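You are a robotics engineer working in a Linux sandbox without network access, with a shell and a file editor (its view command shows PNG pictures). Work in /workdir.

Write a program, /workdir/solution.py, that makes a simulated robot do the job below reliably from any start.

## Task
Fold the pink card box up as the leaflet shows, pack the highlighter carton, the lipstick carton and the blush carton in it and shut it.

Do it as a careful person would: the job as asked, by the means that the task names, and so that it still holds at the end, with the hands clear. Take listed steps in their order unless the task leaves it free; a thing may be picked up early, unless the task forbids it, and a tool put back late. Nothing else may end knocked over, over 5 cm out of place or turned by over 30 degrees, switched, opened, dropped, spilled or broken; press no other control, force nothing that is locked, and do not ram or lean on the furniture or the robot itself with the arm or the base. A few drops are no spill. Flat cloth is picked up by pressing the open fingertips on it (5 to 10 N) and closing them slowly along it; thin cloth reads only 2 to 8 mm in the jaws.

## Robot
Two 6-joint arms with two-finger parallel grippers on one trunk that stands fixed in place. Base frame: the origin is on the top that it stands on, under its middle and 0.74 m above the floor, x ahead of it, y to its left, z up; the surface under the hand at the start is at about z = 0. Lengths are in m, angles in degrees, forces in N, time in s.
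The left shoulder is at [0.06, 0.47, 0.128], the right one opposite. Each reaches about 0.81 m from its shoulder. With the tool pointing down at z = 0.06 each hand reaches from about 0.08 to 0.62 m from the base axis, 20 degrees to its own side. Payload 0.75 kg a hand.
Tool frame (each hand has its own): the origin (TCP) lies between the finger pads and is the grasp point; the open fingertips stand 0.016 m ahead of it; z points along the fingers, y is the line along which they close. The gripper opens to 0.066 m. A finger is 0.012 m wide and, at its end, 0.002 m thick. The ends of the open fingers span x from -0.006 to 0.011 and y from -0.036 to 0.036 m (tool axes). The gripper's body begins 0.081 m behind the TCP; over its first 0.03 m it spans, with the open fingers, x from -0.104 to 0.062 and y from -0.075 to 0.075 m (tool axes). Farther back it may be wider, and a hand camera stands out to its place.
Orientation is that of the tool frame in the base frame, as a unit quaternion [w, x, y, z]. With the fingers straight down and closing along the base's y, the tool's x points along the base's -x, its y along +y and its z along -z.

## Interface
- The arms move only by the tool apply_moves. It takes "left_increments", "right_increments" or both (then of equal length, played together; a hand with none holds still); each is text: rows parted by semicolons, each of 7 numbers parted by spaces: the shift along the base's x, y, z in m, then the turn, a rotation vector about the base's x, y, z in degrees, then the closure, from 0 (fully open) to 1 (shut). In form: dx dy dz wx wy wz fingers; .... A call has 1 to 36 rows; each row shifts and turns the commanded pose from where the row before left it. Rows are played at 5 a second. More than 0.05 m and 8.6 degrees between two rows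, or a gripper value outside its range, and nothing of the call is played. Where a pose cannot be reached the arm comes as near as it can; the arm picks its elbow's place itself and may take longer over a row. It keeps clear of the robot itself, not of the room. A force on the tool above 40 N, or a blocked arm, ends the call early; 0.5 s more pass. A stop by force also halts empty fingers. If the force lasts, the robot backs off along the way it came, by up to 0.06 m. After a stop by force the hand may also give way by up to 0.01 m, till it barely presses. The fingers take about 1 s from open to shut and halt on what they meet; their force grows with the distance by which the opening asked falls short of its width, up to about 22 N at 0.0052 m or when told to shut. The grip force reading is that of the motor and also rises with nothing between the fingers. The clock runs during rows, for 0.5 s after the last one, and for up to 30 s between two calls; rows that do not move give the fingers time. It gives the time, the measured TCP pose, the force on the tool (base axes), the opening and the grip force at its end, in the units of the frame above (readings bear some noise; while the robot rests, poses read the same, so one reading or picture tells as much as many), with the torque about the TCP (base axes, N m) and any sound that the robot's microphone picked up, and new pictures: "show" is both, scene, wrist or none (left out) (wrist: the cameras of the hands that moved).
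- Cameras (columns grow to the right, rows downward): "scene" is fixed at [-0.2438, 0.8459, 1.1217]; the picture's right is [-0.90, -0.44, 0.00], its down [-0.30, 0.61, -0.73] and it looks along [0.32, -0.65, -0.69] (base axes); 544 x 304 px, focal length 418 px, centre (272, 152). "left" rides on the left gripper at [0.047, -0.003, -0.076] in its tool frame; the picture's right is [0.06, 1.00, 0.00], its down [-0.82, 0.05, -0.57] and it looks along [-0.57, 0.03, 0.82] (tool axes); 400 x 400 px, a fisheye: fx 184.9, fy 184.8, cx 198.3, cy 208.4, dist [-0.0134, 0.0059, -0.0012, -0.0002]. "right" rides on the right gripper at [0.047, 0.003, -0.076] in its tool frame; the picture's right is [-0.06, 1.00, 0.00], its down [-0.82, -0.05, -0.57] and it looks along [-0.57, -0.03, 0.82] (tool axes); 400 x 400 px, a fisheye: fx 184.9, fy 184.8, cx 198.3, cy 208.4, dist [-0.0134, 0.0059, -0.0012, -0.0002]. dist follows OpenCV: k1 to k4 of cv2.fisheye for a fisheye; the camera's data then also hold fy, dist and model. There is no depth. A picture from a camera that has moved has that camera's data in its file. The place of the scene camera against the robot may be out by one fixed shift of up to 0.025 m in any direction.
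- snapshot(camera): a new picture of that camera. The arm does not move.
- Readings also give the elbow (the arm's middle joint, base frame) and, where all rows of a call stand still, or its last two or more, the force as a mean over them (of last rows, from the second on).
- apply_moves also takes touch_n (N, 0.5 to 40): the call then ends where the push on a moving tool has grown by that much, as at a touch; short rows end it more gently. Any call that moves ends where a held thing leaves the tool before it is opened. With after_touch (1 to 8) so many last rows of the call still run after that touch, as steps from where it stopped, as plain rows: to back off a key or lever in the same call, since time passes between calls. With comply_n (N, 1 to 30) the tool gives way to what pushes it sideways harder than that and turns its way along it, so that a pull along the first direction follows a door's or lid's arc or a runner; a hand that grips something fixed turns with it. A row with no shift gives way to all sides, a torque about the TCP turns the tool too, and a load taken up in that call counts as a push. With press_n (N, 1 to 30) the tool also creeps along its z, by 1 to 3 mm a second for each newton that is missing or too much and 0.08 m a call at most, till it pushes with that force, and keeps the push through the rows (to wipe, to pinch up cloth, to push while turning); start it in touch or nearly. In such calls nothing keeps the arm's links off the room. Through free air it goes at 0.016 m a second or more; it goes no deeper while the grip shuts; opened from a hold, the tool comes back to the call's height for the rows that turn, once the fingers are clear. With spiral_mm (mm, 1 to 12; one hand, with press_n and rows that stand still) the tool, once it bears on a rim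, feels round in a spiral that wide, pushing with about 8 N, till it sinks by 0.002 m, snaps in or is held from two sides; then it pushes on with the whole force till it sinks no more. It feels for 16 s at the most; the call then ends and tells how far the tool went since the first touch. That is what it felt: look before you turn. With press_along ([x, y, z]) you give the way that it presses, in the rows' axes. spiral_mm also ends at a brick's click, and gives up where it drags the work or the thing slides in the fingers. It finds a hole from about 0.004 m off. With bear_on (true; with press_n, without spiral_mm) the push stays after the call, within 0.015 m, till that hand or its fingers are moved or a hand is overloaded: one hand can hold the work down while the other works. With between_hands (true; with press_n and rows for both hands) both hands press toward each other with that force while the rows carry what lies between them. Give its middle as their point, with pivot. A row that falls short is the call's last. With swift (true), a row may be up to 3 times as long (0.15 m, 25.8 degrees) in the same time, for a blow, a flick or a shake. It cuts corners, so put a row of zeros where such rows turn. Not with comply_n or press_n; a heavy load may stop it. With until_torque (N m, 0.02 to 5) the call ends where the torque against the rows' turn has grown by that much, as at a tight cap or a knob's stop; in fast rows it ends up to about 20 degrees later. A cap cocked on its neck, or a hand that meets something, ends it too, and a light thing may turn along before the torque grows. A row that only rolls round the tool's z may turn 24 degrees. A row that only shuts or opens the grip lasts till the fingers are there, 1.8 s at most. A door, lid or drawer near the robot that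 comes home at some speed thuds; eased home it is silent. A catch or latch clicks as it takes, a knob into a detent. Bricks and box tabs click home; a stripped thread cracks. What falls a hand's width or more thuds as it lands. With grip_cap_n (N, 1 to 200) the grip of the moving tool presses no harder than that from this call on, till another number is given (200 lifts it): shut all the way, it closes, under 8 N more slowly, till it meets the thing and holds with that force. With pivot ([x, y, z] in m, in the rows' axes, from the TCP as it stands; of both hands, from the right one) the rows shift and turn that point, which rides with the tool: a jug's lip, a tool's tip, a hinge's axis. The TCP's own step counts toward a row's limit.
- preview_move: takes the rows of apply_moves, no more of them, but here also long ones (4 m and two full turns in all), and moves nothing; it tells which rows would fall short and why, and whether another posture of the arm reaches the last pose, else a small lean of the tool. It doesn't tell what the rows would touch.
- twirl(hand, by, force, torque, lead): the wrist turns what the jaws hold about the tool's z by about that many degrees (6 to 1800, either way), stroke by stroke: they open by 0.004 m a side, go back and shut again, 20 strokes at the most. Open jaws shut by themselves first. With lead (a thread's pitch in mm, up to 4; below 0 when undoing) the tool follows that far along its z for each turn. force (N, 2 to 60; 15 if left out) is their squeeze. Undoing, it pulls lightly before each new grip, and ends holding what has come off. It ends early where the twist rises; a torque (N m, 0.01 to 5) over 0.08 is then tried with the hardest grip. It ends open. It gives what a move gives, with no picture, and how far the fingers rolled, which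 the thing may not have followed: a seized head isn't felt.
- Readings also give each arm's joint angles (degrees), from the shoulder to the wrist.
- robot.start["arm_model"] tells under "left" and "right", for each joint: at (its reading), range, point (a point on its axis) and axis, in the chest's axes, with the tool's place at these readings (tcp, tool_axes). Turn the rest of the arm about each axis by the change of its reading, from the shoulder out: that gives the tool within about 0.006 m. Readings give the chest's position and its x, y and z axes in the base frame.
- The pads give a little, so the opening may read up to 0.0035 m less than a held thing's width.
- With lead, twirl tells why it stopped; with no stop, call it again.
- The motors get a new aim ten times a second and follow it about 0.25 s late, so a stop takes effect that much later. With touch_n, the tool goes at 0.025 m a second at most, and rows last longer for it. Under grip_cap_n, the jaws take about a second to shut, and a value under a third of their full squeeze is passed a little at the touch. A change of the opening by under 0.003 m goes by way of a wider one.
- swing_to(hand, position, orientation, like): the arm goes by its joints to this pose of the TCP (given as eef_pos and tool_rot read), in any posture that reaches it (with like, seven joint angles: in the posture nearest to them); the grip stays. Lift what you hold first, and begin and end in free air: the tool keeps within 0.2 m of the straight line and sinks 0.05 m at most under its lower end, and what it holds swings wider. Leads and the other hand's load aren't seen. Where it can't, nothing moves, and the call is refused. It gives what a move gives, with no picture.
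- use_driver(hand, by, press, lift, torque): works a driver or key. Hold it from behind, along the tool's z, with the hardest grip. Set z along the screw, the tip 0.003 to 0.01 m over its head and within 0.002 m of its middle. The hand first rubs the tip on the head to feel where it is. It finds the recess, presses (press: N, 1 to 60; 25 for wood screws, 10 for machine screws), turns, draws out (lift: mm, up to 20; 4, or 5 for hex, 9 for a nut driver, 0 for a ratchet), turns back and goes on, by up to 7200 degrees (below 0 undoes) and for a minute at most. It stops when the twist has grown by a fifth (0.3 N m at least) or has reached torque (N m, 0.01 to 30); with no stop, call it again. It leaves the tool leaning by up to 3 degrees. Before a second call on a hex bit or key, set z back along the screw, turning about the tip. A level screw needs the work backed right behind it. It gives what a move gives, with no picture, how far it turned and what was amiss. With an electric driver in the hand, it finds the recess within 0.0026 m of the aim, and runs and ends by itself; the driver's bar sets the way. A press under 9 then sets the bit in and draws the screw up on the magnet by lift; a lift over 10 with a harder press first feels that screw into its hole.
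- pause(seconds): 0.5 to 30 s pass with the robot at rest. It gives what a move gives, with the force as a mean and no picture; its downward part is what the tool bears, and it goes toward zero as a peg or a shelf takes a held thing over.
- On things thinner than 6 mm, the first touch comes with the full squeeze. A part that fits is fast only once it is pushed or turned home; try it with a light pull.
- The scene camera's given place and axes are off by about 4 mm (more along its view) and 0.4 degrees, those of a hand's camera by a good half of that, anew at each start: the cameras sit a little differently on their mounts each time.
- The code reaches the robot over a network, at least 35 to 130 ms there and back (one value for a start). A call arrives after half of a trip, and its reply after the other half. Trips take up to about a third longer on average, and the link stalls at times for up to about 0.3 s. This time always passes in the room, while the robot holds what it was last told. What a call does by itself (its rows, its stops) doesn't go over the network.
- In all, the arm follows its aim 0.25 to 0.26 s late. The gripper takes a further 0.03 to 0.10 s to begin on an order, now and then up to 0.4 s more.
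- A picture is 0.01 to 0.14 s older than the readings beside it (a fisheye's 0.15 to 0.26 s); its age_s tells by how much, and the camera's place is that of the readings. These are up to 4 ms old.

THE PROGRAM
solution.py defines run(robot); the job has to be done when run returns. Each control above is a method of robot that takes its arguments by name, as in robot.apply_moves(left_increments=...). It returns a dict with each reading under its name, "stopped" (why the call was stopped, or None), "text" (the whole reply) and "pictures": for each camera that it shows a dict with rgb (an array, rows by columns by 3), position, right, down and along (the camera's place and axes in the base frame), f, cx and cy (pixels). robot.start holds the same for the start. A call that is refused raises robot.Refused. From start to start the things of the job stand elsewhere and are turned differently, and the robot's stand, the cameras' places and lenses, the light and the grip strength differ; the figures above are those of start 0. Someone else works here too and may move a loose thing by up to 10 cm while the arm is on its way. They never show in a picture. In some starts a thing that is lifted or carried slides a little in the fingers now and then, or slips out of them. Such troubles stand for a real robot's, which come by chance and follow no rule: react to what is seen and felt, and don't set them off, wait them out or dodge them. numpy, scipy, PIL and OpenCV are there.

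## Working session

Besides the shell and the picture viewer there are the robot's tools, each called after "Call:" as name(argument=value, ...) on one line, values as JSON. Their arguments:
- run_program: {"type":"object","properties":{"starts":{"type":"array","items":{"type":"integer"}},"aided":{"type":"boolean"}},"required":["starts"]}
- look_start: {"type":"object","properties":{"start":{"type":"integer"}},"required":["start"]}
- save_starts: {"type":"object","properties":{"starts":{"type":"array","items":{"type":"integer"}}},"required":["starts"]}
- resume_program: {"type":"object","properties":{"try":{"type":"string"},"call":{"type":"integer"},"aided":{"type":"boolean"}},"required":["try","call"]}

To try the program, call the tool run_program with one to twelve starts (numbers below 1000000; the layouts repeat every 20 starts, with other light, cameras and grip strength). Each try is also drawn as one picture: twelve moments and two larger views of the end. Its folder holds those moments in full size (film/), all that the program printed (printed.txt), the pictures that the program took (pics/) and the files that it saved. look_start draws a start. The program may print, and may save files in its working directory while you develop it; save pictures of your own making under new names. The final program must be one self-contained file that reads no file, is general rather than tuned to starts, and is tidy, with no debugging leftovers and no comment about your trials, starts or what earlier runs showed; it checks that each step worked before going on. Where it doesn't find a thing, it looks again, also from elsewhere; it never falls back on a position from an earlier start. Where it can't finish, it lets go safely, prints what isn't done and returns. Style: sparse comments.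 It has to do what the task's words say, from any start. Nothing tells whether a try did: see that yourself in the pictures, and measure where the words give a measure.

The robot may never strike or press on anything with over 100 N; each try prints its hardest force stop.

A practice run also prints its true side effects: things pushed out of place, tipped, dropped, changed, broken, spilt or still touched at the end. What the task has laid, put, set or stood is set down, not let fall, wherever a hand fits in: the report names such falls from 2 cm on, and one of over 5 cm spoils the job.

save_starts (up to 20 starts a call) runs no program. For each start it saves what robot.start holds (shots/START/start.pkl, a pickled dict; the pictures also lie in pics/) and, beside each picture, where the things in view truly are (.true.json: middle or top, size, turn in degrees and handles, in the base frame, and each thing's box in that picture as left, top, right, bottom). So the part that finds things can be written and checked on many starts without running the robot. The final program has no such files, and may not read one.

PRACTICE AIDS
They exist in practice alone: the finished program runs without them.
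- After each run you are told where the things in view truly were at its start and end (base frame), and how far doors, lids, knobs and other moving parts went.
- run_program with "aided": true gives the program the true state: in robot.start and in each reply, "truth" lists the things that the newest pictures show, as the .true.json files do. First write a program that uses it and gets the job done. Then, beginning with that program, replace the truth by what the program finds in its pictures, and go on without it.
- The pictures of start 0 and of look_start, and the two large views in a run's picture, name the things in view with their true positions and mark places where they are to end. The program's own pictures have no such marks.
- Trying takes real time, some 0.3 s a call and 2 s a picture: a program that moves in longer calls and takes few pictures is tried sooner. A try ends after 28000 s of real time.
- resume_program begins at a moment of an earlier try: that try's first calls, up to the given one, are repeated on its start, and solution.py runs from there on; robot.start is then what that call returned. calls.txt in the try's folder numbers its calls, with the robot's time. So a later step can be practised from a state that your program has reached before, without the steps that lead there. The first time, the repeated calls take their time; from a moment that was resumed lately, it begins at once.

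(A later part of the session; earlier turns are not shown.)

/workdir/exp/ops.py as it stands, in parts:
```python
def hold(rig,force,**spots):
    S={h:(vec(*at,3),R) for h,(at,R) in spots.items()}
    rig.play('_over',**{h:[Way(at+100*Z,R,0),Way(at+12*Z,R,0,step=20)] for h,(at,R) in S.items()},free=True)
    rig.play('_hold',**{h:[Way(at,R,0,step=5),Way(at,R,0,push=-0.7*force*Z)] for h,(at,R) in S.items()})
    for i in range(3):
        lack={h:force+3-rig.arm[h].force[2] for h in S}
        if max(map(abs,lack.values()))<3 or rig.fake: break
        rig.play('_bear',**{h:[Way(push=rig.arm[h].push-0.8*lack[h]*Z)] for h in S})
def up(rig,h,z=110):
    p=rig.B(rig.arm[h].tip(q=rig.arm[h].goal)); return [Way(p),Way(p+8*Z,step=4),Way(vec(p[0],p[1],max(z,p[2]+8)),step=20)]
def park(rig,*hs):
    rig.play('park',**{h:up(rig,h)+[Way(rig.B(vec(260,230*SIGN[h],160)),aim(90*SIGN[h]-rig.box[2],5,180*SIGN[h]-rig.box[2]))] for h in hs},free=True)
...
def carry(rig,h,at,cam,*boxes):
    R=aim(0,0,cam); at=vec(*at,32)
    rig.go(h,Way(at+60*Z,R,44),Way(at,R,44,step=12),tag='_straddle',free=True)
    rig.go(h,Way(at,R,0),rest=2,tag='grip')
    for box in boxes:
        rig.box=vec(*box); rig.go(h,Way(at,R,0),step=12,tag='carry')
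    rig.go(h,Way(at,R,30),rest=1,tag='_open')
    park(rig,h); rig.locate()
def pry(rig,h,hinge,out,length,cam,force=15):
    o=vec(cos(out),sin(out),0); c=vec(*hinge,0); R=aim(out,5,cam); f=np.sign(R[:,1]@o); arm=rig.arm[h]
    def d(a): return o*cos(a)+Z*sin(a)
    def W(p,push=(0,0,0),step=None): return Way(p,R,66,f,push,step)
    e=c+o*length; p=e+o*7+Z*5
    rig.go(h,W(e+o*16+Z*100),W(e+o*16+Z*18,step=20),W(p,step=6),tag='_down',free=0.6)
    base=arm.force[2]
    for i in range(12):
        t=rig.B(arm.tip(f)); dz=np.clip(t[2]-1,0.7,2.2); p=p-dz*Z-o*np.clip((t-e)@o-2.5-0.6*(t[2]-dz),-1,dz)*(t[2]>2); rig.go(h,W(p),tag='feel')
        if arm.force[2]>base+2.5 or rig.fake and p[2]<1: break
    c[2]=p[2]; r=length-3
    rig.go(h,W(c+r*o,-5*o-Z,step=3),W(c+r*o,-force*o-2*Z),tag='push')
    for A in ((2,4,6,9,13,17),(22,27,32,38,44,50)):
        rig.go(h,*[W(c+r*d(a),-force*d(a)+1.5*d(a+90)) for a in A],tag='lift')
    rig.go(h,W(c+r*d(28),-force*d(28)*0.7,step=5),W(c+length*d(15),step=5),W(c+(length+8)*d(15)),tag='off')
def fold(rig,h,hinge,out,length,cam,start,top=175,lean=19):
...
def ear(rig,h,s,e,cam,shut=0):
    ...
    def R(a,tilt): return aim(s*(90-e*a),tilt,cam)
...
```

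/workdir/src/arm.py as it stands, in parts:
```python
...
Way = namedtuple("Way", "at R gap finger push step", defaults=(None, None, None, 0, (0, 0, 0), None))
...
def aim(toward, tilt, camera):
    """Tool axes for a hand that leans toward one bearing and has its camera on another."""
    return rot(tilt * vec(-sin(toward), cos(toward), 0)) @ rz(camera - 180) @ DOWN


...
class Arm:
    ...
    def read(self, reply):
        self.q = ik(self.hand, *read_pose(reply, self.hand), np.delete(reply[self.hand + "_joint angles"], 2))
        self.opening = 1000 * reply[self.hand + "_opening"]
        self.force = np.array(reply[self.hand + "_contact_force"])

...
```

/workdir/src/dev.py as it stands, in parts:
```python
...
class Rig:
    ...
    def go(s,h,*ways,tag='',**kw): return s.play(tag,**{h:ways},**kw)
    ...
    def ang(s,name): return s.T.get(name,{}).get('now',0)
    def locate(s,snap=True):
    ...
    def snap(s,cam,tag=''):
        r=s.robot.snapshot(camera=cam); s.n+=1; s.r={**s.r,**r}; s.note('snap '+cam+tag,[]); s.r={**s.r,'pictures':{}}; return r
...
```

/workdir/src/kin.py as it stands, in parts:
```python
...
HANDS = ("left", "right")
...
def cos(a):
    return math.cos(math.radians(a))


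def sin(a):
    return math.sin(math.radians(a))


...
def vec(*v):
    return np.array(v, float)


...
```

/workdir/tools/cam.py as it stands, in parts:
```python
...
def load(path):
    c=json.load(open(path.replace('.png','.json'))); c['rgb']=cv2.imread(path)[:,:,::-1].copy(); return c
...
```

```bash
cd /workdir && python3 - <<'E'
import json,numpy as np,glob
for i in range(20):
    T={}
    for f in glob.glob(f'shots/{i}/pics/*.true.json'):
        for t in json.load(open(f))['things']: T[t['name']]=t
    b=T.get('narrow work board'); p=T.get('pink card box')
    if not b: print(i,'none'); continue
    a=np.radians(b['yaw']+90); c=np.array(b['centre'][:2]); R=np.array([[np.cos(a),-np.sin(a)],[np.sin(a),np.cos(a)]])
    print(i,[(1000*(c+R@[x,.07])).round().astype(int).tolist() for x in(-.14,.14)], p and (p['centre'][:2],p['yaw']+90),[(T[k+' carton']['centre'][:2],T[k+' carton']['yaw']+90) for k in('highlighter','lipstick','blush') if k+' carton' in T])
E
```

```text
0 [[-32, -224], [245, -263]] ([0.155, -0.057], -23.0) [([0.01, -0.301], -2.0), ([0.097, -0.313], -13.0), ([0.184, -0.324], -16.0)]
1 [[339, -369], [60, -393]] ([0.165, -0.074], 15.0) [([0.281, -0.303], 191.0), ([0.193, -0.311], 180.0), ([0.105, -0.319], 177.0)]
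2 [[13, -193], [293, -189]] ([0.192, -0.033], -8.0) [([0.066, -0.263], 7.0), ([0.154, -0.261], -4.0), ([0.242, -0.259], -7.0)]
3 none
4 [[-23, -252], [257, -252]] ([0.164, -0.012], -9.0) [([0.029, -0.322], 6.0), ([0.117, -0.322], -5.0), ([0.205, -0.322], -8.0)]
5 [[-5, -236], [275, -236]] ([0.189, -0.044], -22.0) [([0.047, -0.306], 6.0), ([0.135, -0.306], -5.0), ([0.223, -0.307], -8.0)]
6 [[131, -193], [410, -164]] ([0.191, -0.034], 5.0) [([0.19, -0.258], 12.0), ([0.278, -0.248], 1.0), ([0.365, -0.239], -2.0)]
7 [[-18, -240], [262, -260]] ([0.16, -0.064], -14.0) [([0.029, -0.314], 2.0), ([0.117, -0.32], -9.0), ([0.205, -0.326], -12.0)]
8 [[-4, -269], [276, -249]] ([0.155, -0.092], -13.0) [([0.054, -0.334], 10.0), ([0.141, -0.329], -1.0), ([0.229, -0.323], -4.0)]
9 [[10, -173], [290, -193]] ([0.143, 0.039], -12.0) [([0.057, -0.247], 2.0), ([0.145, -0.253], -9.0), ([0.233, -0.259], -12.0)]
10 [[344, -398], [64, -402]] ([0.186, -0.053], 25.0) [([0.291, -0.328], 187.0), ([0.203, -0.33], 176.0), ([0.115, -0.332], 173.0)]
11 [[-6, -259], [274, -263]] ([0.183, -0.077], -21.0) [([0.045, -0.329], 5.0), ([0.133, -0.331], -6.0), ([0.221, -0.333], -9.0)]
12 [[-24, -241], [256, -241]] ([0.168, -0.041], 24.0) [([0.028, -0.312], 6.0), ([0.116, -0.311], -5.0), ([0.204, -0.311], -8.0)]
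13 [[157, -251], [436, -261]] ([0.19, -0.024], -18.0) [([0.206, -0.323], 4.0), ([0.294, -0.326], -7.0), ([0.382, -0.33], -10.0)]
14 [[-26, -184], [254, -180]] ([0.155, 0.01], -23.0) [([0.027, -0.253], 7.0), ([0.115, -0.252], -4.0), ([0.203, -0.25], -7.0)]
15 [[114, -230], [393, -216]] ([0.145, -0.047], 11.0) [([0.169, -0.297], 9.0), ([0.257, -0.293], -2.0), ([0.345, -0.288], -5.0)]
16 [[28, -231], [307, -221]] ([0.166, -0.055], -10.0) [([0.082, -0.3], 8.0), ([0.17, -0.296], -3.0), ([0.257, -0.292], -6.0)]
17 [[-19, -260], [258, -221]] ([0.198, -0.055], 8.0) [([0.041, -0.322], 14.0), ([0.129, -0.31], 3.0), ([0.216, -0.297], 0.0)]
18 [[26, -178], [305, -188]] ([0.186, 0.026], -29.0) [([0.075, -0.251], 4.0), ([0.163, -0.253], -7.0), ([0.251, -0.256], -10.0)]
19 [[35, -240], [315, -244]] ([0.161, -0.035], 10.0) [([0.086, -0.31], 5.0), ([0.174, -0.312], -6.0), ([0.262, -0.314], -9.0)]
```

```bash
cd /workdir && cat > exp/e14.py <<'E'
def main(rig):
    rig.locate(False); ear(rig,'left',1,1,180)
    park(rig,*HANDS); rig.locate()
    hold(rig,12,left=((-10,45),aim(90,18,250)))
    rig.locate(False); ear(rig,'right',-1,1,180,shut=6)
    park(rig,*HANDS); rig.locate()
    carry(rig,'left',(0,91),180,(175,30,15),(195,60,45),(225,55,62),(290,42,82))
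    hold(rig,12,left=((55,0),aim(0,20,90)))
    for s in (1,-1): rig.locate(False); ear(rig,'right',s,-1,180,shut=8-2*s)
    park(rig,*HANDS); rig.locate()
E
./mk 018:53 ops e14 && python3 tools/dry.py 018:53
```

```text
#58 ear |l[32 69 20] ['59 25 95 18 70 56; NEAR 22 l_rail r_rail '] 
#60 out |l[48 54 80] ['58 22 86 17 81 58; NEAR 22 l_rail r_rail '] 
#85 _ear |r[-71 137 12] ['92 26 98 -37 52 28; NEAR -14 r_wrist pole '] 
#86 ear |r[-105 71 12] ['83 18 110 -40 41 25; NEAR 1 r_wrist pole '] 
#87 ear |r[-69 49 12] ['71 18 111 -13 21 -3; JUMP 15 '] 
#92 _ear |r[-71 -137 12] ['40 55 43 26 89 -46; JUMP 17 '] 
t=195
```

```bash
cd /workdir && python3 - <<'E'
s=open('exp/ops.py').read()
a=s.index("def ear")
s=s[:a]+'''def ear(rig,h,s,e,top=155,r=34,z=31):
    c=vec(62.8*e,91*s,z)
    def W(a,gap=0,lift=0,**k):
        b=90-e*(90+s*a); return Way(c+r*vec(cos(b),sin(b),0)+lift*Z,aim(0,0,b),gap,**k)
    a0=rig.ang(HANDS[s<0]+(' back' if e>0 else ' front')+' ear')
    rig.go(h,W(a0,30,60),W(a0,30,step=15),tag='_ear',free=True)
    rig.go(h,W(a0),rest=1,tag='_grip')
    for A in (np.linspace(a0,60,17)[1:],np.linspace(60,top,17)[1:]): rig.go(h,*[W(a) for a in A],tag='ear')
    rig.go(h,*[W(a) for a in np.linspace(top,85,13)[1:]],W(85,20),W(85,20),W(85,20,60,step=15),tag='out')
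def front(rig,h,cam):
    L=109.3
    for i in range(3):
        rig.locate(False)
        if rig.ang('front wall')<5: pry(rig,h,(-65.5,0),180,L,cam,top=35)
        if rig.fake or rig.ang('front wall')>=5: break
    rig.locate(False)
    c=vec(-65.5,0,1.2); o=-X
    def d(a): return o*cos(a)+Z*sin(a)
    def Rt(t): return aim(180,t,cam)
    a0=(rig.ang('front wall')+(rig.ang('wall top')+rig.ang('inner wall'))/2) or 10
    def E(a,far=0): p=c+L*d(a)+far*o; p[2]=np.clip(p[2]-15,4,36); return p
    rig.go(h,Way(E(a0,20)+20*Z,Rt(15),0),Way(E(a0,8),Rt(15),0,step=6),tag='behind',free=0.6)
    for A in (np.linspace(a0,40,8),(50,60,70),(80,88)):
        rig.go(h,*[Way(E(a),Rt(19),0,push=4*X,step=10) for a in A],tag='raise')
    c=vec(-61,0,54); f=np.sign(Rt(0)[0,1])
    rig.go(h,Way(c+30*d(95),Rt(19),0,push=4*X,step=6),tag='rise')
    for A in ((110,125,140),(155,170,180)):
        rig.go(h,*[Way(c+(30+(a-95)/9)*d(a),Rt(19*(180-a)/85),0,push=4*X-4*Z*(a-95)/85,step=10) for a in A],tag='roll')
    rig.go(h,Way(c+40*d(180),Rt(0),62,f,push=4*X-4*Z),tag='spread')
    rig.go(h,Way(c+40*d(198),Rt(0),60,f,push=3*X-5*Z,step=5),tag='straddle')
    for A in ((205,212),(220,230)):
        rig.go(h,*[Way(c+40*d(a),Rt(0),5-40*cos(a),f,push=-4*Z,step=5) for a in A],tag='tuck')
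    for g in (20,10,0):
        rig.go(h,Way(vec(-62.5+max(0,g-8)/2,0,23),Rt(0),g),rest=1,tag='pinch')
    rig.snap(h)
    rig.go(h,Way(gap=30),rest=1,tag='open')
    rig.go(h,*up(rig,h),tag='up')
'''
s=s.replace("def pry(rig,h,hinge,out,length,cam,force=15):","def pry(rig,h,hinge,out,length,cam,force=15,top=50):")
s=s.replace("+1.5*d(a+90)) for a in A],tag='lift')","+1.5*d(a+90)) for a in np.array(A)*top/50],tag='lift')")
s=s.replace("rig.go(h,W(c+r*d(28),-force*d(28)*0.7,step=5),W(c+length*d(15),step=5),W(c+(length+8)*d(15)),tag='off')","rig.go(h,W(c+r*d(.56*top),-force*d(.56*top)*0.7,step=5),W(c+length*d(.3*top),step=5),W(c+(length+8)*d(.3*top)),tag='off')")
open('exp/ops.py','w').write(s)
E
cat > exp/e14.py <<'E'
def main(rig):
    park(rig,*HANDS); rig.locate()
    carry(rig,'left',(0,91),180,(175,30,15),(195,60,45),(225,55,62),(260,42,88))
    hold(rig,12,right=((-45,0),aim(180,18,20)))
    for s in (1,-1): rig.locate(False); ear(rig,'left',s,1,top=152-7*s)
    park(rig,*HANDS); rig.locate()
    hold(rig,12,left=((45,0),aim(0,18,160)))
    for s in (1,-1): rig.locate(False); ear(rig,'right',s,-1,top=152-7*s)
    park(rig,*HANDS); rig.locate()
    hold(rig,22,left=((22,-30),aim(0,22,215)))
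    front(rig,'right',90)
    park(rig,*HANDS); rig.locate()
E
./mk 018:53 ops e14 && python3 tools/dry.py 018:53
```

```text
#70 ear |l[35 71 31] ['71 17 102 0 60 -161; NEAR 17 l_fish r_fish '] 
#71 out |l[66 57 91] ['68 9 101 0 68 -104; NEAR 17 l_fish r_fish '] 
#74 ear |l[80 -62 31] ['52 23 93 0 63 24; NEAR 20 l_d405 r_rail '] 
#75 ear |l[31 -79 31] ['54 31 80 0 69 125; NEAR 12 l_fish r_rail '] 
#76 out |l[66 -57 91] ['54 20 85 0 74 51; NEAR 16 l_rail r_rail '] 
#84 ear |r[-35 71 31] ['76 32 77 -1 69 -159; NEAR 17 l_fish r_fish '] 
#85 out |r[-66 57 91] ['73 24 79 -1 75 -102; NEAR 17 l_fish r_fish '] 
#88 ear |r[-80 -62 31] ['59 34 73 -1 71 28; NEAR 20 l_rail r_d405 '] 
#89 ear |r[-31 -79 31] ['60 45 54 -1 79 128; NEAR 12 l_rail r_fish '] 
#90 out |r[-66 -57 91] ['60 33 63 -1 82 54; NEAR 16 l_rail r_rail '] 
#107 roll |r[-34 0 76] ['66 28 75 2 67 64; NEAR 23 l_wrist r_rail '] 
#108 roll |r[-22 0 54] ['68 39 61 -1 79 67; NEAR 2 l_wrist r_rail '] 
#109 spread |r[-21 0 54] ['66 32 72 -1 74 66; NEAR 1 l_wrist r_rail '] 
#110 straddle |r[-23 0 42] ['66 33 73 -1 72 65; NEAR 2 l_rail r_fa '] 
#111 tuck |r[-27 0 33] ['67 35 72 -1 71 66; NEAR 0 l_rail r_rail '] 
#112 tuck |r[-35 0 23] ['67 34 74 -1 69 66; NEAR 0 l_rail r_rail '] 
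#113 pinch |r[-56 0 23] ['66 33 76 -1 68 65; NEAR 0 l_rail r_rail '] 
#114 pinch |r[-61 0 23] ['66 33 78 -1 68 65; NEAR 2 l_rail r_rail '] 
#115 pinch |r[-62 0 23] ['66 32 78 -1 68 65; NEAR 2 l_rail r_rail '] 
#117 open |r[-62 0 23] ['66 32 78 -1 68 65; NEAR 2 l_rail r_rail '] 
#118 up |r[-62 0 110] ['66 28 68 -1 82 65; NEAR 0 l_rail r_rail '] 
t=259
```

```bash
cd /workdir && sed -i "s/right=((-45,0),aim(180,18,20))/right=((-80,0),aim(180,15,20))/; s/left=((45,0),aim(0,18,160))/left=((80,0),aim(0,15,160))/; s/left=((22,-30),aim(0,22,215))/left=((25,15),aim(0,26,180))/" exp/e14.py && sed -i "s|Rt(19\*(180-a)/85),0,push|Rt(19*(180-a)/85),min(62,a-100),f,push|" exp/ops.py && ./mk 018:53 ops e14 && python3 tools/dry.py 018:53
```

```text
#108 roll |r[-22 0 54] ['66 32 72 -1 74 66; NEAR 11 l_fish r_fa '] 
#109 spread |r[-21 0 54] ['66 32 72 -1 74 66; NEAR 11 l_fish r_fa '] 
#110 straddle |r[-23 0 42] ['66 33 73 -1 72 65; NEAR 8 l_fish r_rail '] 
#111 tuck |r[-27 0 33] ['67 35 72 -1 71 66; NEAR 2 l_fish r_rail '] 
#112 tuck |r[-35 0 23] ['67 34 74 -1 69 66; NEAR 2 l_fish r_rail '] 
#113 pinch |r[-56 0 23] ['66 33 76 -1 68 65; NEAR 2 l_fish r_rail '] 
#114 pinch |r[-61 0 23] ['66 33 78 -1 68 65; NEAR 2 l_fish r_rail '] 
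#115 pinch |r[-62 0 23] ['66 32 78 -1 68 65; NEAR 3 l_fish r_rail '] 
#117 open |r[-62 0 23] ['66 32 78 -1 68 65; NEAR 3 l_fish r_rail '] 
#118 up |r[-62 0 110] ['66 28 68 -1 82 65; NEAR 3 l_fish r_rail '] 
t=257
```

```bash
cd /workdir && sed -i "s/left=((25,15),aim(0,26,180))/left=((30,25),aim(10,26,165))/" exp/e14.py && ./mk 018:53 ops e14 && python3 tools/dry.py 018:53
```

```text
#108 roll |r[-22 0 54] ['66 32 72 -1 74 66; NEAR 21 l_fish r_fa '] 
#109 spread |r[-21 0 54] ['66 32 72 -1 74 66; NEAR 21 l_fish r_fa '] 
#110 straddle |r[-23 0 42] ['66 33 73 -1 72 65; NEAR 19 l_fish r_fa '] 
#111 tuck |r[-27 0 33] ['67 35 72 -1 71 66; NEAR 20 l_fish r_fa '] 
#112 tuck |r[-35 0 23] ['67 34 74 -1 69 66; NEAR 20 l_rail r_rail '] 
#113 pinch |r[-56 0 23] ['66 33 76 -1 68 65; NEAR 21 l_fish r_rail '] 
#114 pinch |r[-61 0 23] ['66 33 78 -1 68 65; NEAR 22 l_fish r_rail '] 
#115 pinch |r[-62 0 23] ['66 32 78 -1 68 65; NEAR 23 l_fish r_rail '] 
#117 open |r[-62 0 23] ['66 32 78 -1 68 65; NEAR 23 l_fish r_rail '] 
#118 up |r[-62 0 110] ['66 28 68 -1 82 65; NEAR 23 l_fish r_rail '] 
t=256
```

Call:
resume_program(try="018_start2", call=53, aided=true)

```text
start 2: the program ran to its end; ended at 282 s after 80 calls; force stops 0; side effects: none; picture: runs/019_start2/film.png
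truly, at the start (base frame, m): pink card box middle [0.192, -0.033, 0.001], turned -98.0 degrees; highlighter carton middle [0.066, -0.263, 0.017], turned -83.0 degrees; pink card box inside top [0.194, -0.034, 0.003], turned -98.0 degrees; lipstick carton middle [0.154, -0.261, 0.019], turned -94.0 degrees; blush carton middle [0.242, -0.259, 0.017], turned -97.0 degrees; white wash cloth middle [0.305, -0.442, 0.019], its own corners [[0.378, -0.394, 0.003], [0.371, -0.505, 0.003], [0.236, -0.401, 0.003], [0.378, -0.367, 0.013]], 36% lying open; lilac tray middle [0.44, -0.705, 0.018], turned -90.0 degrees; pink card box right lid wing middle [0.358, -0.165, 0.001], turned to 0.0 degrees (shut 90.0, open 0.0); narrow work board middle [0.154, -0.261, 0.004], turned -89.0 degrees; pink card box right back ear middle [0.266, -0.162, 0.001], turned to 0.0 degrees (shut 90.0, open 0.0); white tray middle [0.125, -0.662, 0.018], turned -90.0 degrees
truly, at the end (base frame, m): pink card box middle [0.264, 0.041, 0.001], turned -1.0 degrees; highlighter carton middle [0.066, -0.263, 0.017], turned -83.0 degrees; pink card box inside top [0.264, 0.042, 0.003], turned -1.0 degrees; lipstick carton middle [0.154, -0.261, 0.019], turned -94.0 degrees; blush carton middle [0.242, -0.259, 0.017], turned -97.0 degrees; pink card box lid middle [0.266, 0.22, 0.001], turned to 0.0 degrees (shut 90.0, open 0.0); pink card box lid flap middle [0.267, 0.304, 0.001], turned to -0.0 degrees (shut 90.0, open 0.0); pink card box left back ear middle [0.196, 0.118, 0.03], turned to 61.2 degrees (shut 90.0, open 0.0); pink card box inner wall middle [0.262, -0.089, 0.035], turned to 59.5 degrees (shut 90.0, open 0.0); pink card box back wall middle [0.265, 0.133, 0.001], turned to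 -0.0 degrees (shut 90.0, open 0.0); pink card box right back ear middle [0.329, 0.108, 0.029], turned to 79.3 degrees (shut 90.0, open 0.0); pink card box left lid wing middle [0.159, 0.225, 0.001], turned to 0.1 degrees (shut 90.0, open 0.0); narrow work board middle [0.154, -0.261, 0.004], turned -89.0 degrees; pink card box right lid wing middle [0.373, 0.222, 0.001], turned to 0.3 degrees (shut 90.0, open 0.0); pink card box wall top middle [0.262, -0.079, 0.01], turned to 7.9 degrees (shut 90.0, open 0.0); pink card box front wall middle [0.263, -0.051, 0.005], turned to 8.2 degrees (shut 90.0, open 0.0)
truly, parts that move: pink card box right lid wing turns from 90 (shut) to 0 (open) degrees: 0 at the start, 0 to 0.4 on the way, 0.3 at the end; pink card box right back ear turns from 90 (shut) to 0 (open) degrees: 0 at the start, -80.4 to 153 on the way, 79.3 at the end; pink card box right side turns from 90 (shut) to 0 (open) degrees: -0 at the start, -0 to 163.5 on the way, 86.7 at the end; pink card box left side turns from 90 (shut) to 0 (open) degrees: -0 at the start, -0 to 163.3 on the way, 85 at the end; pink card box left back ear turns from 90 (shut) to 0 (open) degrees: 0 at the start, -80.4 to 144.1 on the way, 61.2 at the end; pink card box back wall turns from 90 (shut) to 0 (open) degrees: -0 at the start, -0.9 to 1.3 on the way, -0 at the end; pink card box left front ear turns from 90 (shut) to 0 (open) degrees: -0 at the start, -79.4 to 143.3 on the way, 73.1 at the end; pink card box lid turns from 90 (shut) to 0 (open) degrees: -0 at the start, -0.1 to 0.1 on the way, 0 at the end
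```

```bash
cd /workdir && ./pr 0 160
```

```text
runs/019_start2
#53 start |l[16 80 77] e[1.4 -0.2 -0.8] F[0 1 -4] |r[-1.1 -38.2 4.7] e[-1.1 -0.2 1.7] F[-1 -3 25]  blus(242 -259 17 -7/0) lips(154 -261 19 -4/0) high(66 -263 17
#54 park |l[92 221 162] e[1.1 -1.8 1.7] F[0 0 -2] |r[87 -239 161] e[-0.5 -1.8 0.7] F[5 4 1]  
#55 snap scene  
box [171.    7.    0.2]
#57 grip |l[-1 91 30] e[-0.7 0.3 -2. ] F[0 1 1] o1.4  ls=90
#58 carry |l[1 90 32] e[0.9 -0.9 -0.2] F[0 -6 -1] o1.4  pink(176 29 2 14/0)
#59 carry |l[-1 91 31] e[-0.5 -0.4 -0.5] F[-3 -4 -1] o1.4  pink(195 59 2 44/0)
#60 carry |l[1 90 33] e[1.5 -0.8 0.9] F[4 4 -2] o1.4  pink(227 55 3 62/1)
#61 carry |l[0 88 33] e[0.5 -2.7 1.3] F[7 1 -1] o1.4  pink(263 42 3 88/1)
#63 park |l[188 7 160] e[-0. 0.2 0.3] F[-4 -4 1]  
#64 snap scene  
box [264.   43.   88.2]
box [264.   43.   88.2]
#69 ear |l[79 62 31] e[-0.4 0.5 0.2] F[5 3 -2] o1.4  pink(264 43 2 88/1) lbe=60 ls=90
#70 ear |l[36 72 31] e[0.7 0.6 -0.4] F[5 2 -2] o1.4  lbe=144 ls=88
#71 out |l[66 55 91] e[0.6 -2.4 0.1] F[0 1 -4]  pink(264 43 2 88/0) lbe=74
box [264.  43.  88.]
#74 ear |l[80 -60 33] e[0.7 1.2 2.4] F[6 6 0] o1.4  rbe=60 rs=90
#75 ear |l[30 -76 33] e[-0.6 2.8 2.1] F[8 6 0] o1.7  rbe=153 rs=89
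#76 out |l[65 -59 90] e[-0.6 -1.8 -1.1] F[0 0 -4]  rbe=80
#77 park |l[188 13 160] e[0.9 2.8 -0.4] F[-4 -4 1] |r[-273 -5 158] e[-0.2 -0. -2.3] F[4 -4 0]  pink(265 44 1 88/0)
#78 snap scene  
box [265.   44.   88.1]
box [265.  43.  88.]
#83 ear |r[-80 60 32] e[-0.3 -1.2 1.1] F[-3 0 0] o1.4  pink(265 43 3 88/1) lfe=60 bw=1
#84 ear |r[-35 70 31] e[0.1 -1.3 -0. ] F[-3 0 -2] o1.7  pink(265 43 2 89/1) lfe=143 ls=87
#85 out |r[-65 55 89] e[0.7 -2.2 -2.3] F[0 0 -4]  pink(265 43 1 89/0) bw=0 lfe=73
box [265.   43.   88.8]
#88 ear |r[-81 -61 33] e[-1.3 0.2 1.5] F[-9 5 0] o1.4  pink(265 43 2 89/1) rs=90
#89 ear |r[-32 -77 33] e[-1. 2. 1.7] F[-13 6 0] o2.0  rs=87
#90 out |r[-66 -58 87] e[-0.5 -0.5 -4.1] F[2 -1 -3]  pink(265 43 1 89/0) rs=90
#91 park |l[188 10 159] e[0.7 0.6 -1.2] F[-4 -4 1] |r[-273 1 159] e[0.4 1.7 -1. ] F[4 -3 0]  
#92 snap scene  
box [265.   43.   88.8]
box [263.  41.  89.]
#99 feel |r[-179.2 -0.3 2.6] e[0.4 -0.3 -0.2] F[-4 2 0]  
#100 feel |r[-177.6 -0.4 1.9] e[0.7 -0.4 0.7] F[-5 3 1]  
#101 feel |r[-176.6 -0.7 0.9] e[1.7 -0.7 0.6] F[-3 2 2]  
#102 feel |r[-176.4 -0.6 0.7] e[1.9 -0.6 1.1] F[-2 1 7]  
#103 push |r[-174.7 -1.1 0.8] e[-2.9 -1.1 1.2] F[-24 3 6]  
#104 lift |r[-172 -2 19] e[-2. -1.5 -2.9] F[-14 -1 -1]  iw=10 wt=10
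#105 lift |r[-144 8 59] e[8.2 7.9 -2. ] F[-9 1 -1]  iw=22 wt=21 fw=18 ls=87 rs=88
#106 off |r[-181 -1 18] e[0.3 -0.9 -2.7] F[6 -3 -2]  iw=8 wt=8 fw=4
box [263.   42.   89.1]
#108 feel |r[-179.5 0.1 2.1] e[0.6 0.1 -0.7] F[-5 2 2]  
#109 feel |r[-178.5 -0.2 1.5] e[0.5 -0.2 -0.1] F[-5 2 1]  
#110 feel |r[-177.7 -0.2 0.8] e[1.3 -0.2 -0.2] F[-5 2 4]  
#111 push |r[-159.5 8. 5. ] e[12.3 8. 4.1] F[-6 0 1]  iw=16 wt=15
#112 lift |r[-154 13 24] e[15.8 13. 1.3] F[0 0 -5]  iw=14 wt=14 fw=16
#113 lift |r[-142 13 58] e[10.3 12.9 -4.4] F[-6 3 -1]  wt=15 fw=28 ls=84 rs=86
#114 off |r[-181 1 19] e[-0.6 0.7 -3.2] F[6 -3 -2]  iw=9 wt=8 fw=10
box [263.   42.   89.1]
#115 behind |r[-178 -1 19] e[-0.5 -1. -0.5] F[-5 1 1]  
#116 raise |r[-148 -1 38] e[0.9 -1.2 2.4] F[-10 3 5]  iw=41 wt=25 fw=-0
#117 raise |r[-103 0 37] e[0.4 0. 1. ] F[-9 3 3]  iw=104 wt=22 fw=20 lfe=78
#118 raise |r[-66 6 39] e[3.4 6.5 2.5] F[-6 3 0]  fw=8 iw=62 lfe=74 wt=8 ls=85
#119 rise |r[-55 5 83] e[3. 5.3 -1.1] F[0 -1 -4]  iw=60
#120 roll |r[-30 7 77] e[4.1 6.5 1. ] F[-8 3 0]  
#121 roll |r[-18 8 53] e[3.3 7.5 -0.6] F[-8 3 -1]  
#122 spread |r[-18 7 53] e[3.3 6.8 -0.7] F[-8 4 -1]  
#123 straddle |r[-22 5 38] e[1. 4.8 -3.3] F[0 1 2]  
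#124 tuck |r[-29 0 30] e[-1.6 0.1 -2.8] F[1 -1 3]  
#125 tuck |r[-36 1 22] e[-1.1 0.8 -1.6] F[2 -1 2]  
#126 pinch |r[-57 1 20] e[-0.7 0.5 -3.4] F[10 -5 -2]  
#127 pinch |r[-62 1 20] e[-0.9 1.4 -3.4] F[9 -4 -1]  
#128 pinch |r[-64 1 20] e[-1.5 0.9 -3.3] F[3 -1 -2]  
#129 snap right  
#130 open |r[-64 1 20] e[-1.3 0.8 -3. ] F[6 -3 -2]  
#131 up |r[-63 0 107] e[-0.7 0. -3.2] F[1 0 -4]  
#132 park |l[188 5 160] e[0.1 -1.1 -0.2] F[-5 -4 0] |r[-272 1 159] e[-0. 2.2 -1.2] F[4 -4 1]  
#133 snap scene  
box [264.   41.   89.3]
t=282
```

```bash
cd /workdir && python3 - <<'E'
s=open('exp/ops.py').read()
a=s.index("def front"); b=s.index("    c=vec(-61,0,54)")
s=s[:a]+'''def front_edge(rig):
    a=np.cumsum([rig.ang(n) for n in('front wall','wall top','inner wall')])
    return vec(-65.5,0,1.2)+sum(l*vec(-cos(b),0,sin(b)) for l,b in zip((52.3,6.3,50.7),a))
def front(rig,h,cam,y=-15):
    L=109.3
    for i in range(3):
        rig.locate(False)
        if front_edge(rig)[2]<8: pry(rig,h,(-65.5,10),180,L,cam,top=22,fade=0.3)
        if rig.fake or front_edge(rig)[2]>=8: break
    rig.locate(False)
    c=vec(-65.5,y,1.2); o=-X
    def d(a): return o*cos(a)+Z*sin(a)
    def Rt(t): return aim(180,t,cam)
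    e=front_edge(rig)+9*Z*rig.fake-vec(-65.5,0,1.2); a0=math.degrees(math.atan2(e[2],-e[0])); low=min(15,e[2]-2.5)
    def E(a,far=0): return c+(L-4)*d(a)+(far+3)*o-low*Z
    rig.go(h,Way(E(a0,24)+20*Z,Rt(15),0),Way(E(a0,16)+5*Z,Rt(15),0,step=6),tag='behind',free=0.8)
    rig.go(h,Way(E(a0,10),Rt(15),0,step=4),tag='behind')
    for A in (np.linspace(a0,25,6),range(30,61,5),range(65,91,5)):
        rig.go(h,*[Way(E(a),Rt(19),0,push=1.5*X,step=10) for a in A],tag='raise')
'''+s[b:].replace("vec(-61,0,54)","vec(-63,y,54)").replace("/2,0,23)","/2,y,23)").replace("push=4*X,","push=3*X,").replace("push=4*X-4*Z*(a-95)/85","push=3*d(a+70)").replace("push=4*X-4*Z","push=3*d(250)").replace("push=3*X-5*Z","push=-3*Z").replace("push=-4*Z,step=5","push=-3*Z,step=5")
s=s.replace("force=15,top=50):","force=15,top=50,fade=1):").replace("-force*d(a)+1.5*d(a+90))","-force*d(a)*(1-(1-fade)*a/top)+1.5*d(a+90))").replace("-force*d(.56*top)*0.7","-force*d(.56*top)*0.7*fade")
open('exp/ops.py','w').write(s)
E
cat > exp/e14.py <<'E'
def main(rig):
    rig.locate()
    hold(rig,22,left=((12,25),aim(10,22,160)))
    front(rig,'right',90)
    park(rig,*HANDS); rig.locate()
E
./mk 019:91 ops e14 && python3 tools/dry.py 019:91
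```

```text
#109 roll |r[-24 -15 54] ['64 34 69 -1 75 63; NEAR 11 l_rail r_fa '] 
#110 spread |r[-23 -15 54] ['64 34 69 -1 75 63; NEAR 10 l_rail r_fa '] 
#111 straddle |r[-25 -15 42] ['64 34 71 -1 73 62; NEAR 4 l_rail r_rail '] 
#112 tuck |r[-29 -15 33] ['65 36 69 -1 72 63; NEAR 1 l_rail r_rail '] 
#113 tuck |r[-37 -15 23] ['64 36 71 -1 70 63; NEAR 0 l_rail r_rail '] 
#114 pinch |r[-57 -15 23] ['64 35 73 -1 70 62; NEAR 1 l_rail r_rail '] 
#115 pinch |r[-62 -15 23] ['64 34 74 -1 69 62; NEAR 2 l_rail r_rail '] 
#116 pinch |r[-63 -15 23] ['64 34 75 -1 69 62; NEAR 2 l_rail r_rail '] 
#118 open |r[-63 -15 23] ['64 34 75 -1 69 62; NEAR 2 l_rail r_rail '] 
#119 up |r[-63 -15 110] ['64 30 65 -1 83 62; NEAR 1 l_rail r_rail '] 
t=260
```

Call:
resume_program(try="019_start2", call=91, aided=true)

```text
start 2: the program ran to its end; ended at 295 s after 52 calls; force stops 0; side effects: none; picture: runs/020_start2/film.png
truly, at the start (base frame, m): pink card box middle [0.192, -0.033, 0.001], turned -98.0 degrees; highlighter carton middle [0.066, -0.263, 0.017], turned -83.0 degrees; pink card box inside top [0.194, -0.034, 0.003], turned -98.0 degrees; lipstick carton middle [0.154, -0.261, 0.019], turned -94.0 degrees; blush carton middle [0.242, -0.259, 0.017], turned -97.0 degrees; white wash cloth middle [0.305, -0.442, 0.019], its own corners [[0.378, -0.394, 0.003], [0.371, -0.505, 0.003], [0.236, -0.401, 0.003], [0.378, -0.367, 0.013]], 36% lying open; lilac tray middle [0.44, -0.705, 0.018], turned -90.0 degrees; pink card box right lid wing middle [0.358, -0.165, 0.001], turned to 0.0 degrees (shut 90.0, open 0.0); narrow work board middle [0.154, -0.261, 0.004], turned -89.0 degrees; pink card box right back ear middle [0.266, -0.162, 0.001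], turned to 0.0 degrees (shut 90.0, open 0.0); white tray middle [0.125, -0.662, 0.018], turned -90.0 degrees
truly, at the end (base frame, m): pink card box middle [0.267, 0.042, 0.001], turned -1.0 degrees; highlighter carton middle [0.066, -0.263, 0.017], turned -83.0 degrees; pink card box inside top [0.267, 0.043, 0.003], turned -1.0 degrees; lipstick carton middle [0.154, -0.261, 0.019], turned -94.0 degrees; blush carton middle [0.242, -0.259, 0.017], turned -97.0 degrees; pink card box lid middle [0.27, 0.221, 0.001], turned to 0.0 degrees (shut 90.0, open 0.0); pink card box lid flap middle [0.271, 0.304, 0.001], turned to -0.0 degrees (shut 90.0, open 0.0); pink card box left back ear middle [0.203, 0.114, 0.028], turned to 73.5 degrees (shut 90.0, open 0.0); pink card box back wall middle [0.268, 0.134, 0.001], turned to -0.0 degrees (shut 90.0, open 0.0); pink card box left lid wing middle [0.163, 0.226, 0.001], turned to 0.1 degrees (shut 90.0, open 0.0); pink card box right back ear middle [0.331, 0.109, 0.028], turned to 79.3 degrees (shut 90.0, open 0.0); pink card box right lid wing middle [0.376, 0.223, 0.001], turned to 0.3 degrees (shut 90.0, open 0.0); narrow work board middle [0.154, -0.261, 0.004], turned -89.0 degrees; pink card box inner wall middle [0.265, -0.108, 0.002], turned to 1.0 degrees (shut 90.0, open 0.0); pink card box wall top middle [0.265, -0.079, 0.001], turned to 0.9 degrees (shut 90.0, open 0.0); pink card box front wall middle [0.265, -0.05, 0.001], turned to 0.0 degrees (shut 90.0, open 0.0)
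truly, parts that move: pink card box right lid wing turns from 90 (shut) to 0 (open) degrees: 0 at the start, 0 to 0.4 on the way, 0.3 at the end; pink card box right back ear turns from 90 (shut) to 0 (open) degrees: 0 at the start, 0 to 79.4 on the way, 79.3 at the end; pink card box right side turns from 90 (shut) to 0 (open) degrees: 86.9 at the start, 86.9 to 90.5 on the way, 89.5 at the end; pink card box left side turns from 90 (shut) to 0 (open) degrees: 87.9 at the start, 87 to 89.6 on the way, 87.7 at the end; pink card box left back ear turns from 90 (shut) to 0 (open) degrees: -40 at the start, -40 to 144.1 on the way, 73.5 at the end; pink card box back wall turns from 90 (shut) to 0 (open) degrees: 0.1 at the start, -0.9 to 1.3 on the way, -0 at the end; pink card box front wall turns from 90 (shut) to 0 (open) degrees: -0 at the start, -0 to 10.4 on the way, 0 at the end; pink card box right front ear turns from 90 (shut) to 0 (open) degrees: -39.9 at the start, -40.6 to 151.6 on the way, 78.5 at the end
```

```bash
cd /workdir && ./pr 0 160; sed -n '1,3p' runs/019*/calls.txt
```

```text
runs/020_start2
#91 start |l[188 10 159] e[0.7 0.6 -1. ] F[-4 -4 1] |r[-273 1 159] e[0.3 1.7 -1. ] F[4 -4 0]  blus(242 -259 17 -7/0) lips(154 -261 19 -4/0) high(66 -263 17 7/0)
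#92 snap scene  rbe=79
box [265.   43.   88.8]
box [266.   42.   88.6]
#98 feel |r[-178.7 10.1 3.5] e[1.7 0.1 0.7] F[-5 3 0]  
#99 feel |r[-178. 9.8 1.7] e[1.8 -0.2 1.1] F[-5 1 2]  
#100 feel |r[-177. 9.2 1.1] e[2.8 -0.8 1.2] F[-1 0 1]  
#101 feel |r[-176.2 9. 0.9] e[3.6 -1. 1.7] F[0 0 4]  
#102 push |r[-174.7 8.5 0.6] e[-2.9 -1.5 1.4] F[-21 2 7]  
#103 lift |r[-174 8 10] e[-3.3 -1.6 -3.4] F[-11 0 -4]  iw=2 wt=2 fw=3
#104 lift |r[-168 8 36] e[-3.7 -2. -3. ] F[-4 1 -3]  iw=10 wt=10 fw=10
#105 off |r[-184 10 9] e[-1.9 0. -3.3] F[7 -3 -2]  iw=1 wt=1 fw=0
box [266.   42.   88.9]
#107 feel |r[-179.6 10.4 3.3] e[0.1 0.4 0.5] F[-4 2 1]  
#108 feel |r[-177.9 10.3 0.8] e[0.1 0.3 0.2] F[-5 2 2]  
#109 feel |r[-177.7 10.2 0.8] e[0.3 0.2 0.9] F[-4 1 2]  
#110 feel |r[-177.5 10.2 0.8] e[0.6 0.2 1.6] F[-5 2 8]  
#111 push |r[-174.1 9.7 0.9] e[-2.3 -0.3 1.7] F[-18 0 7]  
#112 lift |r[-174 10 10] e[-2.6 -0.4 -3. ] F[-11 0 -4]  iw=3 wt=4 fw=2
#113 lift |r[-167 9 36] e[-2.6 -0.7 -3.3] F[-5 2 -4]  iw=9 wt=10 fw=10
#114 off |r[-184 11 9] e[-1.7 0.8 -4.1] F[6 -3 -2]  iw=1 wt=1 fw=0
box [266.  43.  89.]
#116 feel |r[-179.8 10.6 2.5] e[-0.2 0.6 -0.3] F[-4 2 1]  
#117 feel |r[-178.1 10.7 1. ] e[0.1 0.7 -0.4] F[-6 3 1]  
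#118 feel |r[-177.6 10.7 0.8] e[0.6 0.7 0.1] F[-5 3 3]  
#119 feel |r[-177.3 10.5 0.6] e[0.8 0.5 0.6] F[-4 2 5]  
#120 push |r[-174.7 10.1 0.6] e[-2.9 0.1 0.6] F[-23 4 5]  
#121 lift |r[-174 10 10] e[-3.3 -0. -3.6] F[-12 0 -4]  iw=3 wt=4 fw=2
#122 lift |r[-166 10 36] e[-2.4 -0.3 -3.3] F[-6 1 -2]  iw=11 wt=12 fw=10
#123 off |r[-182 10 10] e[-0.5 0.2 -3.1] F[6 -3 -1]  iw=1 wt=1 fw=0
box [266.   43.   89.1]
#124 behind |r[-189 -14 8] e[0.7 1.1 -0.4] F[-5 3 1]  
#125 behind |r[-184.7 -16.1 2.9] e[-0.9 -1.1 -0.7] F[-4 3 2]  
#126 raise |r[-164 -16 45] e[-0.5 -0.8 -1.4] F[1 -1 -4]  
#127 raise |r[-120 -15 93] e[0.8 -0.4 -0. ] F[-5 3 0]  
#128 raise |r[-68 -14 108] e[0.3 0.8 1. ] F[-5 3 -1]  
#129 rise |r[-58 -12 84] e[2.3 2.8 0.5] F[-1 -1 3]  
#130 roll |r[-34 -14 77] e[2.4 1.2 0.9] F[-7 2 -1]  
#131 roll |r[-24 -15 53] e[-0.1 0.1 -1.4] F[-8 3 0]  
#132 spread |r[-23 -15 53] e[-0.1 -0.1 -1.2] F[-8 4 -1]  
#133 straddle |r[-27 -17 38] e[-2. -1.7 -3.3] F[-2 1 2]  
#134 tuck |r[-29 -19 37] e[0.4 -4. 3.8] F[-4 1 8]  
#135 tuck |r[-31 -20 35] e[6.1 -4.6 11.8] F[10 -4 13]  
#136 pinch |r[-49 -18 35] e[7.4 -3.5 12.1] F[11 -5 8]  
#137 pinch |r[-53 -17 35] e[8.3 -2.4 12.1] F[12 -5 7]  
#138 pinch |r[-60 -18 30] e[2.1 -3.3 7.2] F[3 -2 2]  
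#139 snap right  
#140 open |r[-61 -18 30] e[1.7 -3.1 6.8] F[0 0 1]  
#141 up |r[-62 -18 108] e[0.5 -3.1 -1.9] F[1 -1 -3]  
#142 park |l[188 9 158] e[0.7 -0.1 -1.7] F[-4 -5 1] |r[-274 1 159] e[-1. -0.6 -0.6] F[5 -3 0]  pink(267 42 1 89/0)
#143 snap scene  
box [267.   42.   89.1]
t=295
1 0.8 s swing_to
2 1.6 s swing_to
3 5.2 s apply_moves
```

```bash
cd /workdir && sed -i "s/top=22,fade=0.3/top=36,fade=0.45/; s/cam,y=-15/cam,y=-22/" exp/ops.py && sed -i "s/left=((12,25),aim(10,22,160))/left=((18,22),aim(5,24,175))/" exp/e14.py && ./mk 019:91 ops e14 && python3 tools/dry.py 019:91 | head -5
```

```text
#109 roll |r[-24 -22 54] ['64 34 68 -1 75 62; NEAR 19 l_fish r_fa '] 
#110 spread |r[-23 -22 54] ['64 34 68 -1 75 62; NEAR 19 l_fish r_fa '] 
#111 straddle |r[-25 -22 42] ['64 35 70 -1 73 62; NEAR 18 l_fish r_fa '] 
#112 tuck |r[-29 -22 33] ['64 37 68 -1 73 62; NEAR 14 l_wrist r_rail '] 
#113 tuck |r[-37 -22 23] ['64 37 70 -1 71 62; NEAR 15 l_wrist r_rail '] 
```

Call:
resume_program(try="019_start2", call=91, aided=true)

```text
start 2: the program ran to its end; ended at 252 s after 25 calls; force stops 0; side effects: order box is still touched; order box front is still touched; order box inner is still touched; picture: runs/021_start2/film.png
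truly, at the start (base frame, m): pink card box middle [0.192, -0.033, 0.001], turned -98.0 degrees; highlighter carton middle [0.066, -0.263, 0.017], turned -83.0 degrees; pink card box inside top [0.194, -0.034, 0.003], turned -98.0 degrees; lipstick carton middle [0.154, -0.261, 0.019], turned -94.0 degrees; blush carton middle [0.242, -0.259, 0.017], turned -97.0 degrees; white wash cloth middle [0.305, -0.442, 0.019], its own corners [[0.378, -0.394, 0.003], [0.371, -0.505, 0.003], [0.236, -0.401, 0.003], [0.378, -0.367, 0.013]], 36% lying open; lilac tray middle [0.44, -0.705, 0.018], turned -90.0 degrees; pink card box right lid wing middle [0.358, -0.165, 0.001], turned to 0.0 degrees (shut 90.0, open 0.0); narrow work board middle [0.154, -0.261, 0.004], turned -89.0 degrees; pink card box right back ear middle [0.266, -0.162, 0.001], turned to 0.0 degrees (shut 90.0, open 0.0); white tray middle [0.125, -0.662, 0.018], turned -90.0 degrees
truly, at the end (base frame, m): pink card box middle [0.266, 0.043, 0.001], turned -1.0 degrees; highlighter carton middle [0.066, -0.263, 0.017], turned -83.0 degrees; pink card box inside top [0.266, 0.044, 0.003], turned -1.0 degrees; lipstick carton middle [0.154, -0.261, 0.019], turned -94.0 degrees; blush carton middle [0.242, -0.259, 0.017], turned -97.0 degrees; pink card box wall top middle [0.265, -0.01, 0.051], turned to 119.6 degrees (shut 90.0, open 0.0); pink card box front wall middle [0.265, -0.018, 0.027], turned to 102.1 degrees (shut 90.0, open 0.0); pink card box inner wall middle [0.265, 0.01, 0.03], turned to 5.6 degrees (shut 90.0, open 0.0); pink card box back wall middle [0.268, 0.135, 0.001], turned to 0.1 degrees (shut 90.0, open 0.0); pink card box left back ear middle [0.19, 0.115, 0.037], turned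 to 73.4 degrees (shut 90.0, open 0.0); pink card box right front ear middle [0.363, 0.007, 0.027], turned to 170.4 degrees (shut 90.0, open 0.0); pink card box left side middle [0.163, 0.045, 0.025], turned to 64.5 degrees (shut 90.0, open 0.0); pink card box right side middle [0.368, 0.041, 0.025], turned to 65.2 degrees (shut 90.0, open 0.0); pink card box left front ear middle [0.167, 0.011, 0.027], turned to 170.3 degrees (shut 90.0, open 0.0); pink card box right back ear middle [0.344, 0.109, 0.037], turned to 79.3 degrees (shut 90.0, open 0.0); pink card box lid middle [0.269, 0.222, 0.001], turned to -0.1 degrees (shut 90.0, open 0.0)
truly, parts that move: pink card box right lid wing turns from 90 (shut) to 0 (open) degrees: 0 at the start, 0 to 0.4 on the way, 0.4 at the end; pink card box right back ear turns from 90 (shut) to 0 (open) degrees: 0 at the start, 0 to 79.4 on the way, 79.3 at the end; pink card box lid turns from 90 (shut) to 0 (open) degrees: 0 at the start, -0.1 to 0 on the way, -0.1 at the end; pink card box lid flap turns from 90 (shut) to 0 (open) degrees: -0 at the start, -0 to -0 on the way, -0 at the end; pink card box left back ear turns from 90 (shut) to 0 (open) degrees: 73.6 at the start, 73.4 to 73.6 on the way, 73.4 at the end; pink card box back wall turns from 90 (shut) to 0 (open) degrees: 0 at the start, 0 to 0.2 on the way, 0.1 at the end; pink card box left lid wing turns from 90 (shut) to 0 (open) degrees: 0.1 at the start, 0.1 to 0.1 on the way, 0.1 at the end; pink card box inner wall turns from 90 (shut) to 0 (open) degrees: -0 at the start, -0 to 14.5 on the way, 5.6 at the end
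```

```bash
cd /workdir && ./pr 0 160 | grep -v feel
```

```text
runs/021_start2
#91 start |l[188 10 159] e[0.7 0.6 -1. ] F[-4 -4 1] |r[-273 1 159] e[0.3 1.7 -1. ] F[4 -4 0]  blus(242 -259 17 -7/0) lips(154 -261 19 -4/0) high(66 -263 17 7/0)
#92 snap scene  
box [265.   43.   88.8]
box [265.   42.   88.8]
#100 push |r[-174.2 10.1 0.7] e[-2.4 0.1 0.4] F[-19 1 4]  
#101 lift |r[-172 10 19] e[-2.3 0.1 -3.7] F[-11 0 -3]  iw=9 wt=9 fw=1
#102 lift |r[-151 10 60] e[0.8 -0.1 -2.3] F[-7 1 -1]  iw=14 wt=20 ls=86 fw=19 rs=88
#103 off |r[-182 10 19] e[-1.1 -0.2 -2.8] F[7 -3 -1]  iw=1 wt=6 fw=5
box [266.   43.   88.9]
#104 behind |r[-189 -23 9] e[-0.1 -0.8 0.5] F[-3 4 2]  
#105 behind |r[-181.8 -21.1 2.5] e[0.8 0.9 -0.7] F[-4 3 1]  
#106 raise |r[-167 -21 28] e[-3.5 0.9 -3.9] F[-5 3 -2]  iw=9 wt=15 fw=11
#107 raise |r[-122 -22 78] e[-0.5 0.3 -0.3] F[-8 3 0]  iw=12 wt=20 ls=80 fw=44 rfe=81 lfe=77 rs=84
#108 raise |r[-69 -22 93] e[-0.5 0.3 0.4] F[-7 3 -1]  iw=6 wt=14 ls=77 fw=82 rfe=88 lfe=87 rs=82
#109 rise |r[-59 -20 86] e[1.8 2.2 1.9] F[-7 2 0]  fw=90 rfe=91 lfe=92
#110 roll |r[-33 -21 79] e[2.8 0.7 2.8] F[-9 3 2]  iw=11 wt=20 fw=104 rfe=131 ls=72 lfe=130 rs=73
#111 roll |r[-20 -20 60] e[4. 1.6 6.4] F[-5 2 5]  wt=36 iw=13 fw=114 rfe=151 ls=69 lfe=150 rs=69
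#112 spread |r[-20 -20 60] e[3. 1.7 5.8] F[-5 2 3]  
#113 straddle |r[-20 -20 49] e[5.2 1.8 7.2] F[5 -1 8]  wt=55 fw=118 iw=11 rfe=160 ls=66 lfe=160 rs=66
#114 tuck |r[-25 -20 36] e[3.6 1.7 3.3] F[5 -1 6]  wt=95 fw=116 iw=9 rfe=171 lfe=171
#115 tuck |r[-27 -21 35] e[9.8 1.4 11.9] F[13 -4 10]  wt=102 fw=114 iw=6 ls=64 rs=64 lfe=172
#116 pinch |r[-49 -20 35] e[7.5 1.7 12.3] F[1 -1 2] o23.2 ['stopped in row 3 (right hand): the held thing left the tool; the commanded pose is now the measured 
TROUBLE stopped
t=252
```

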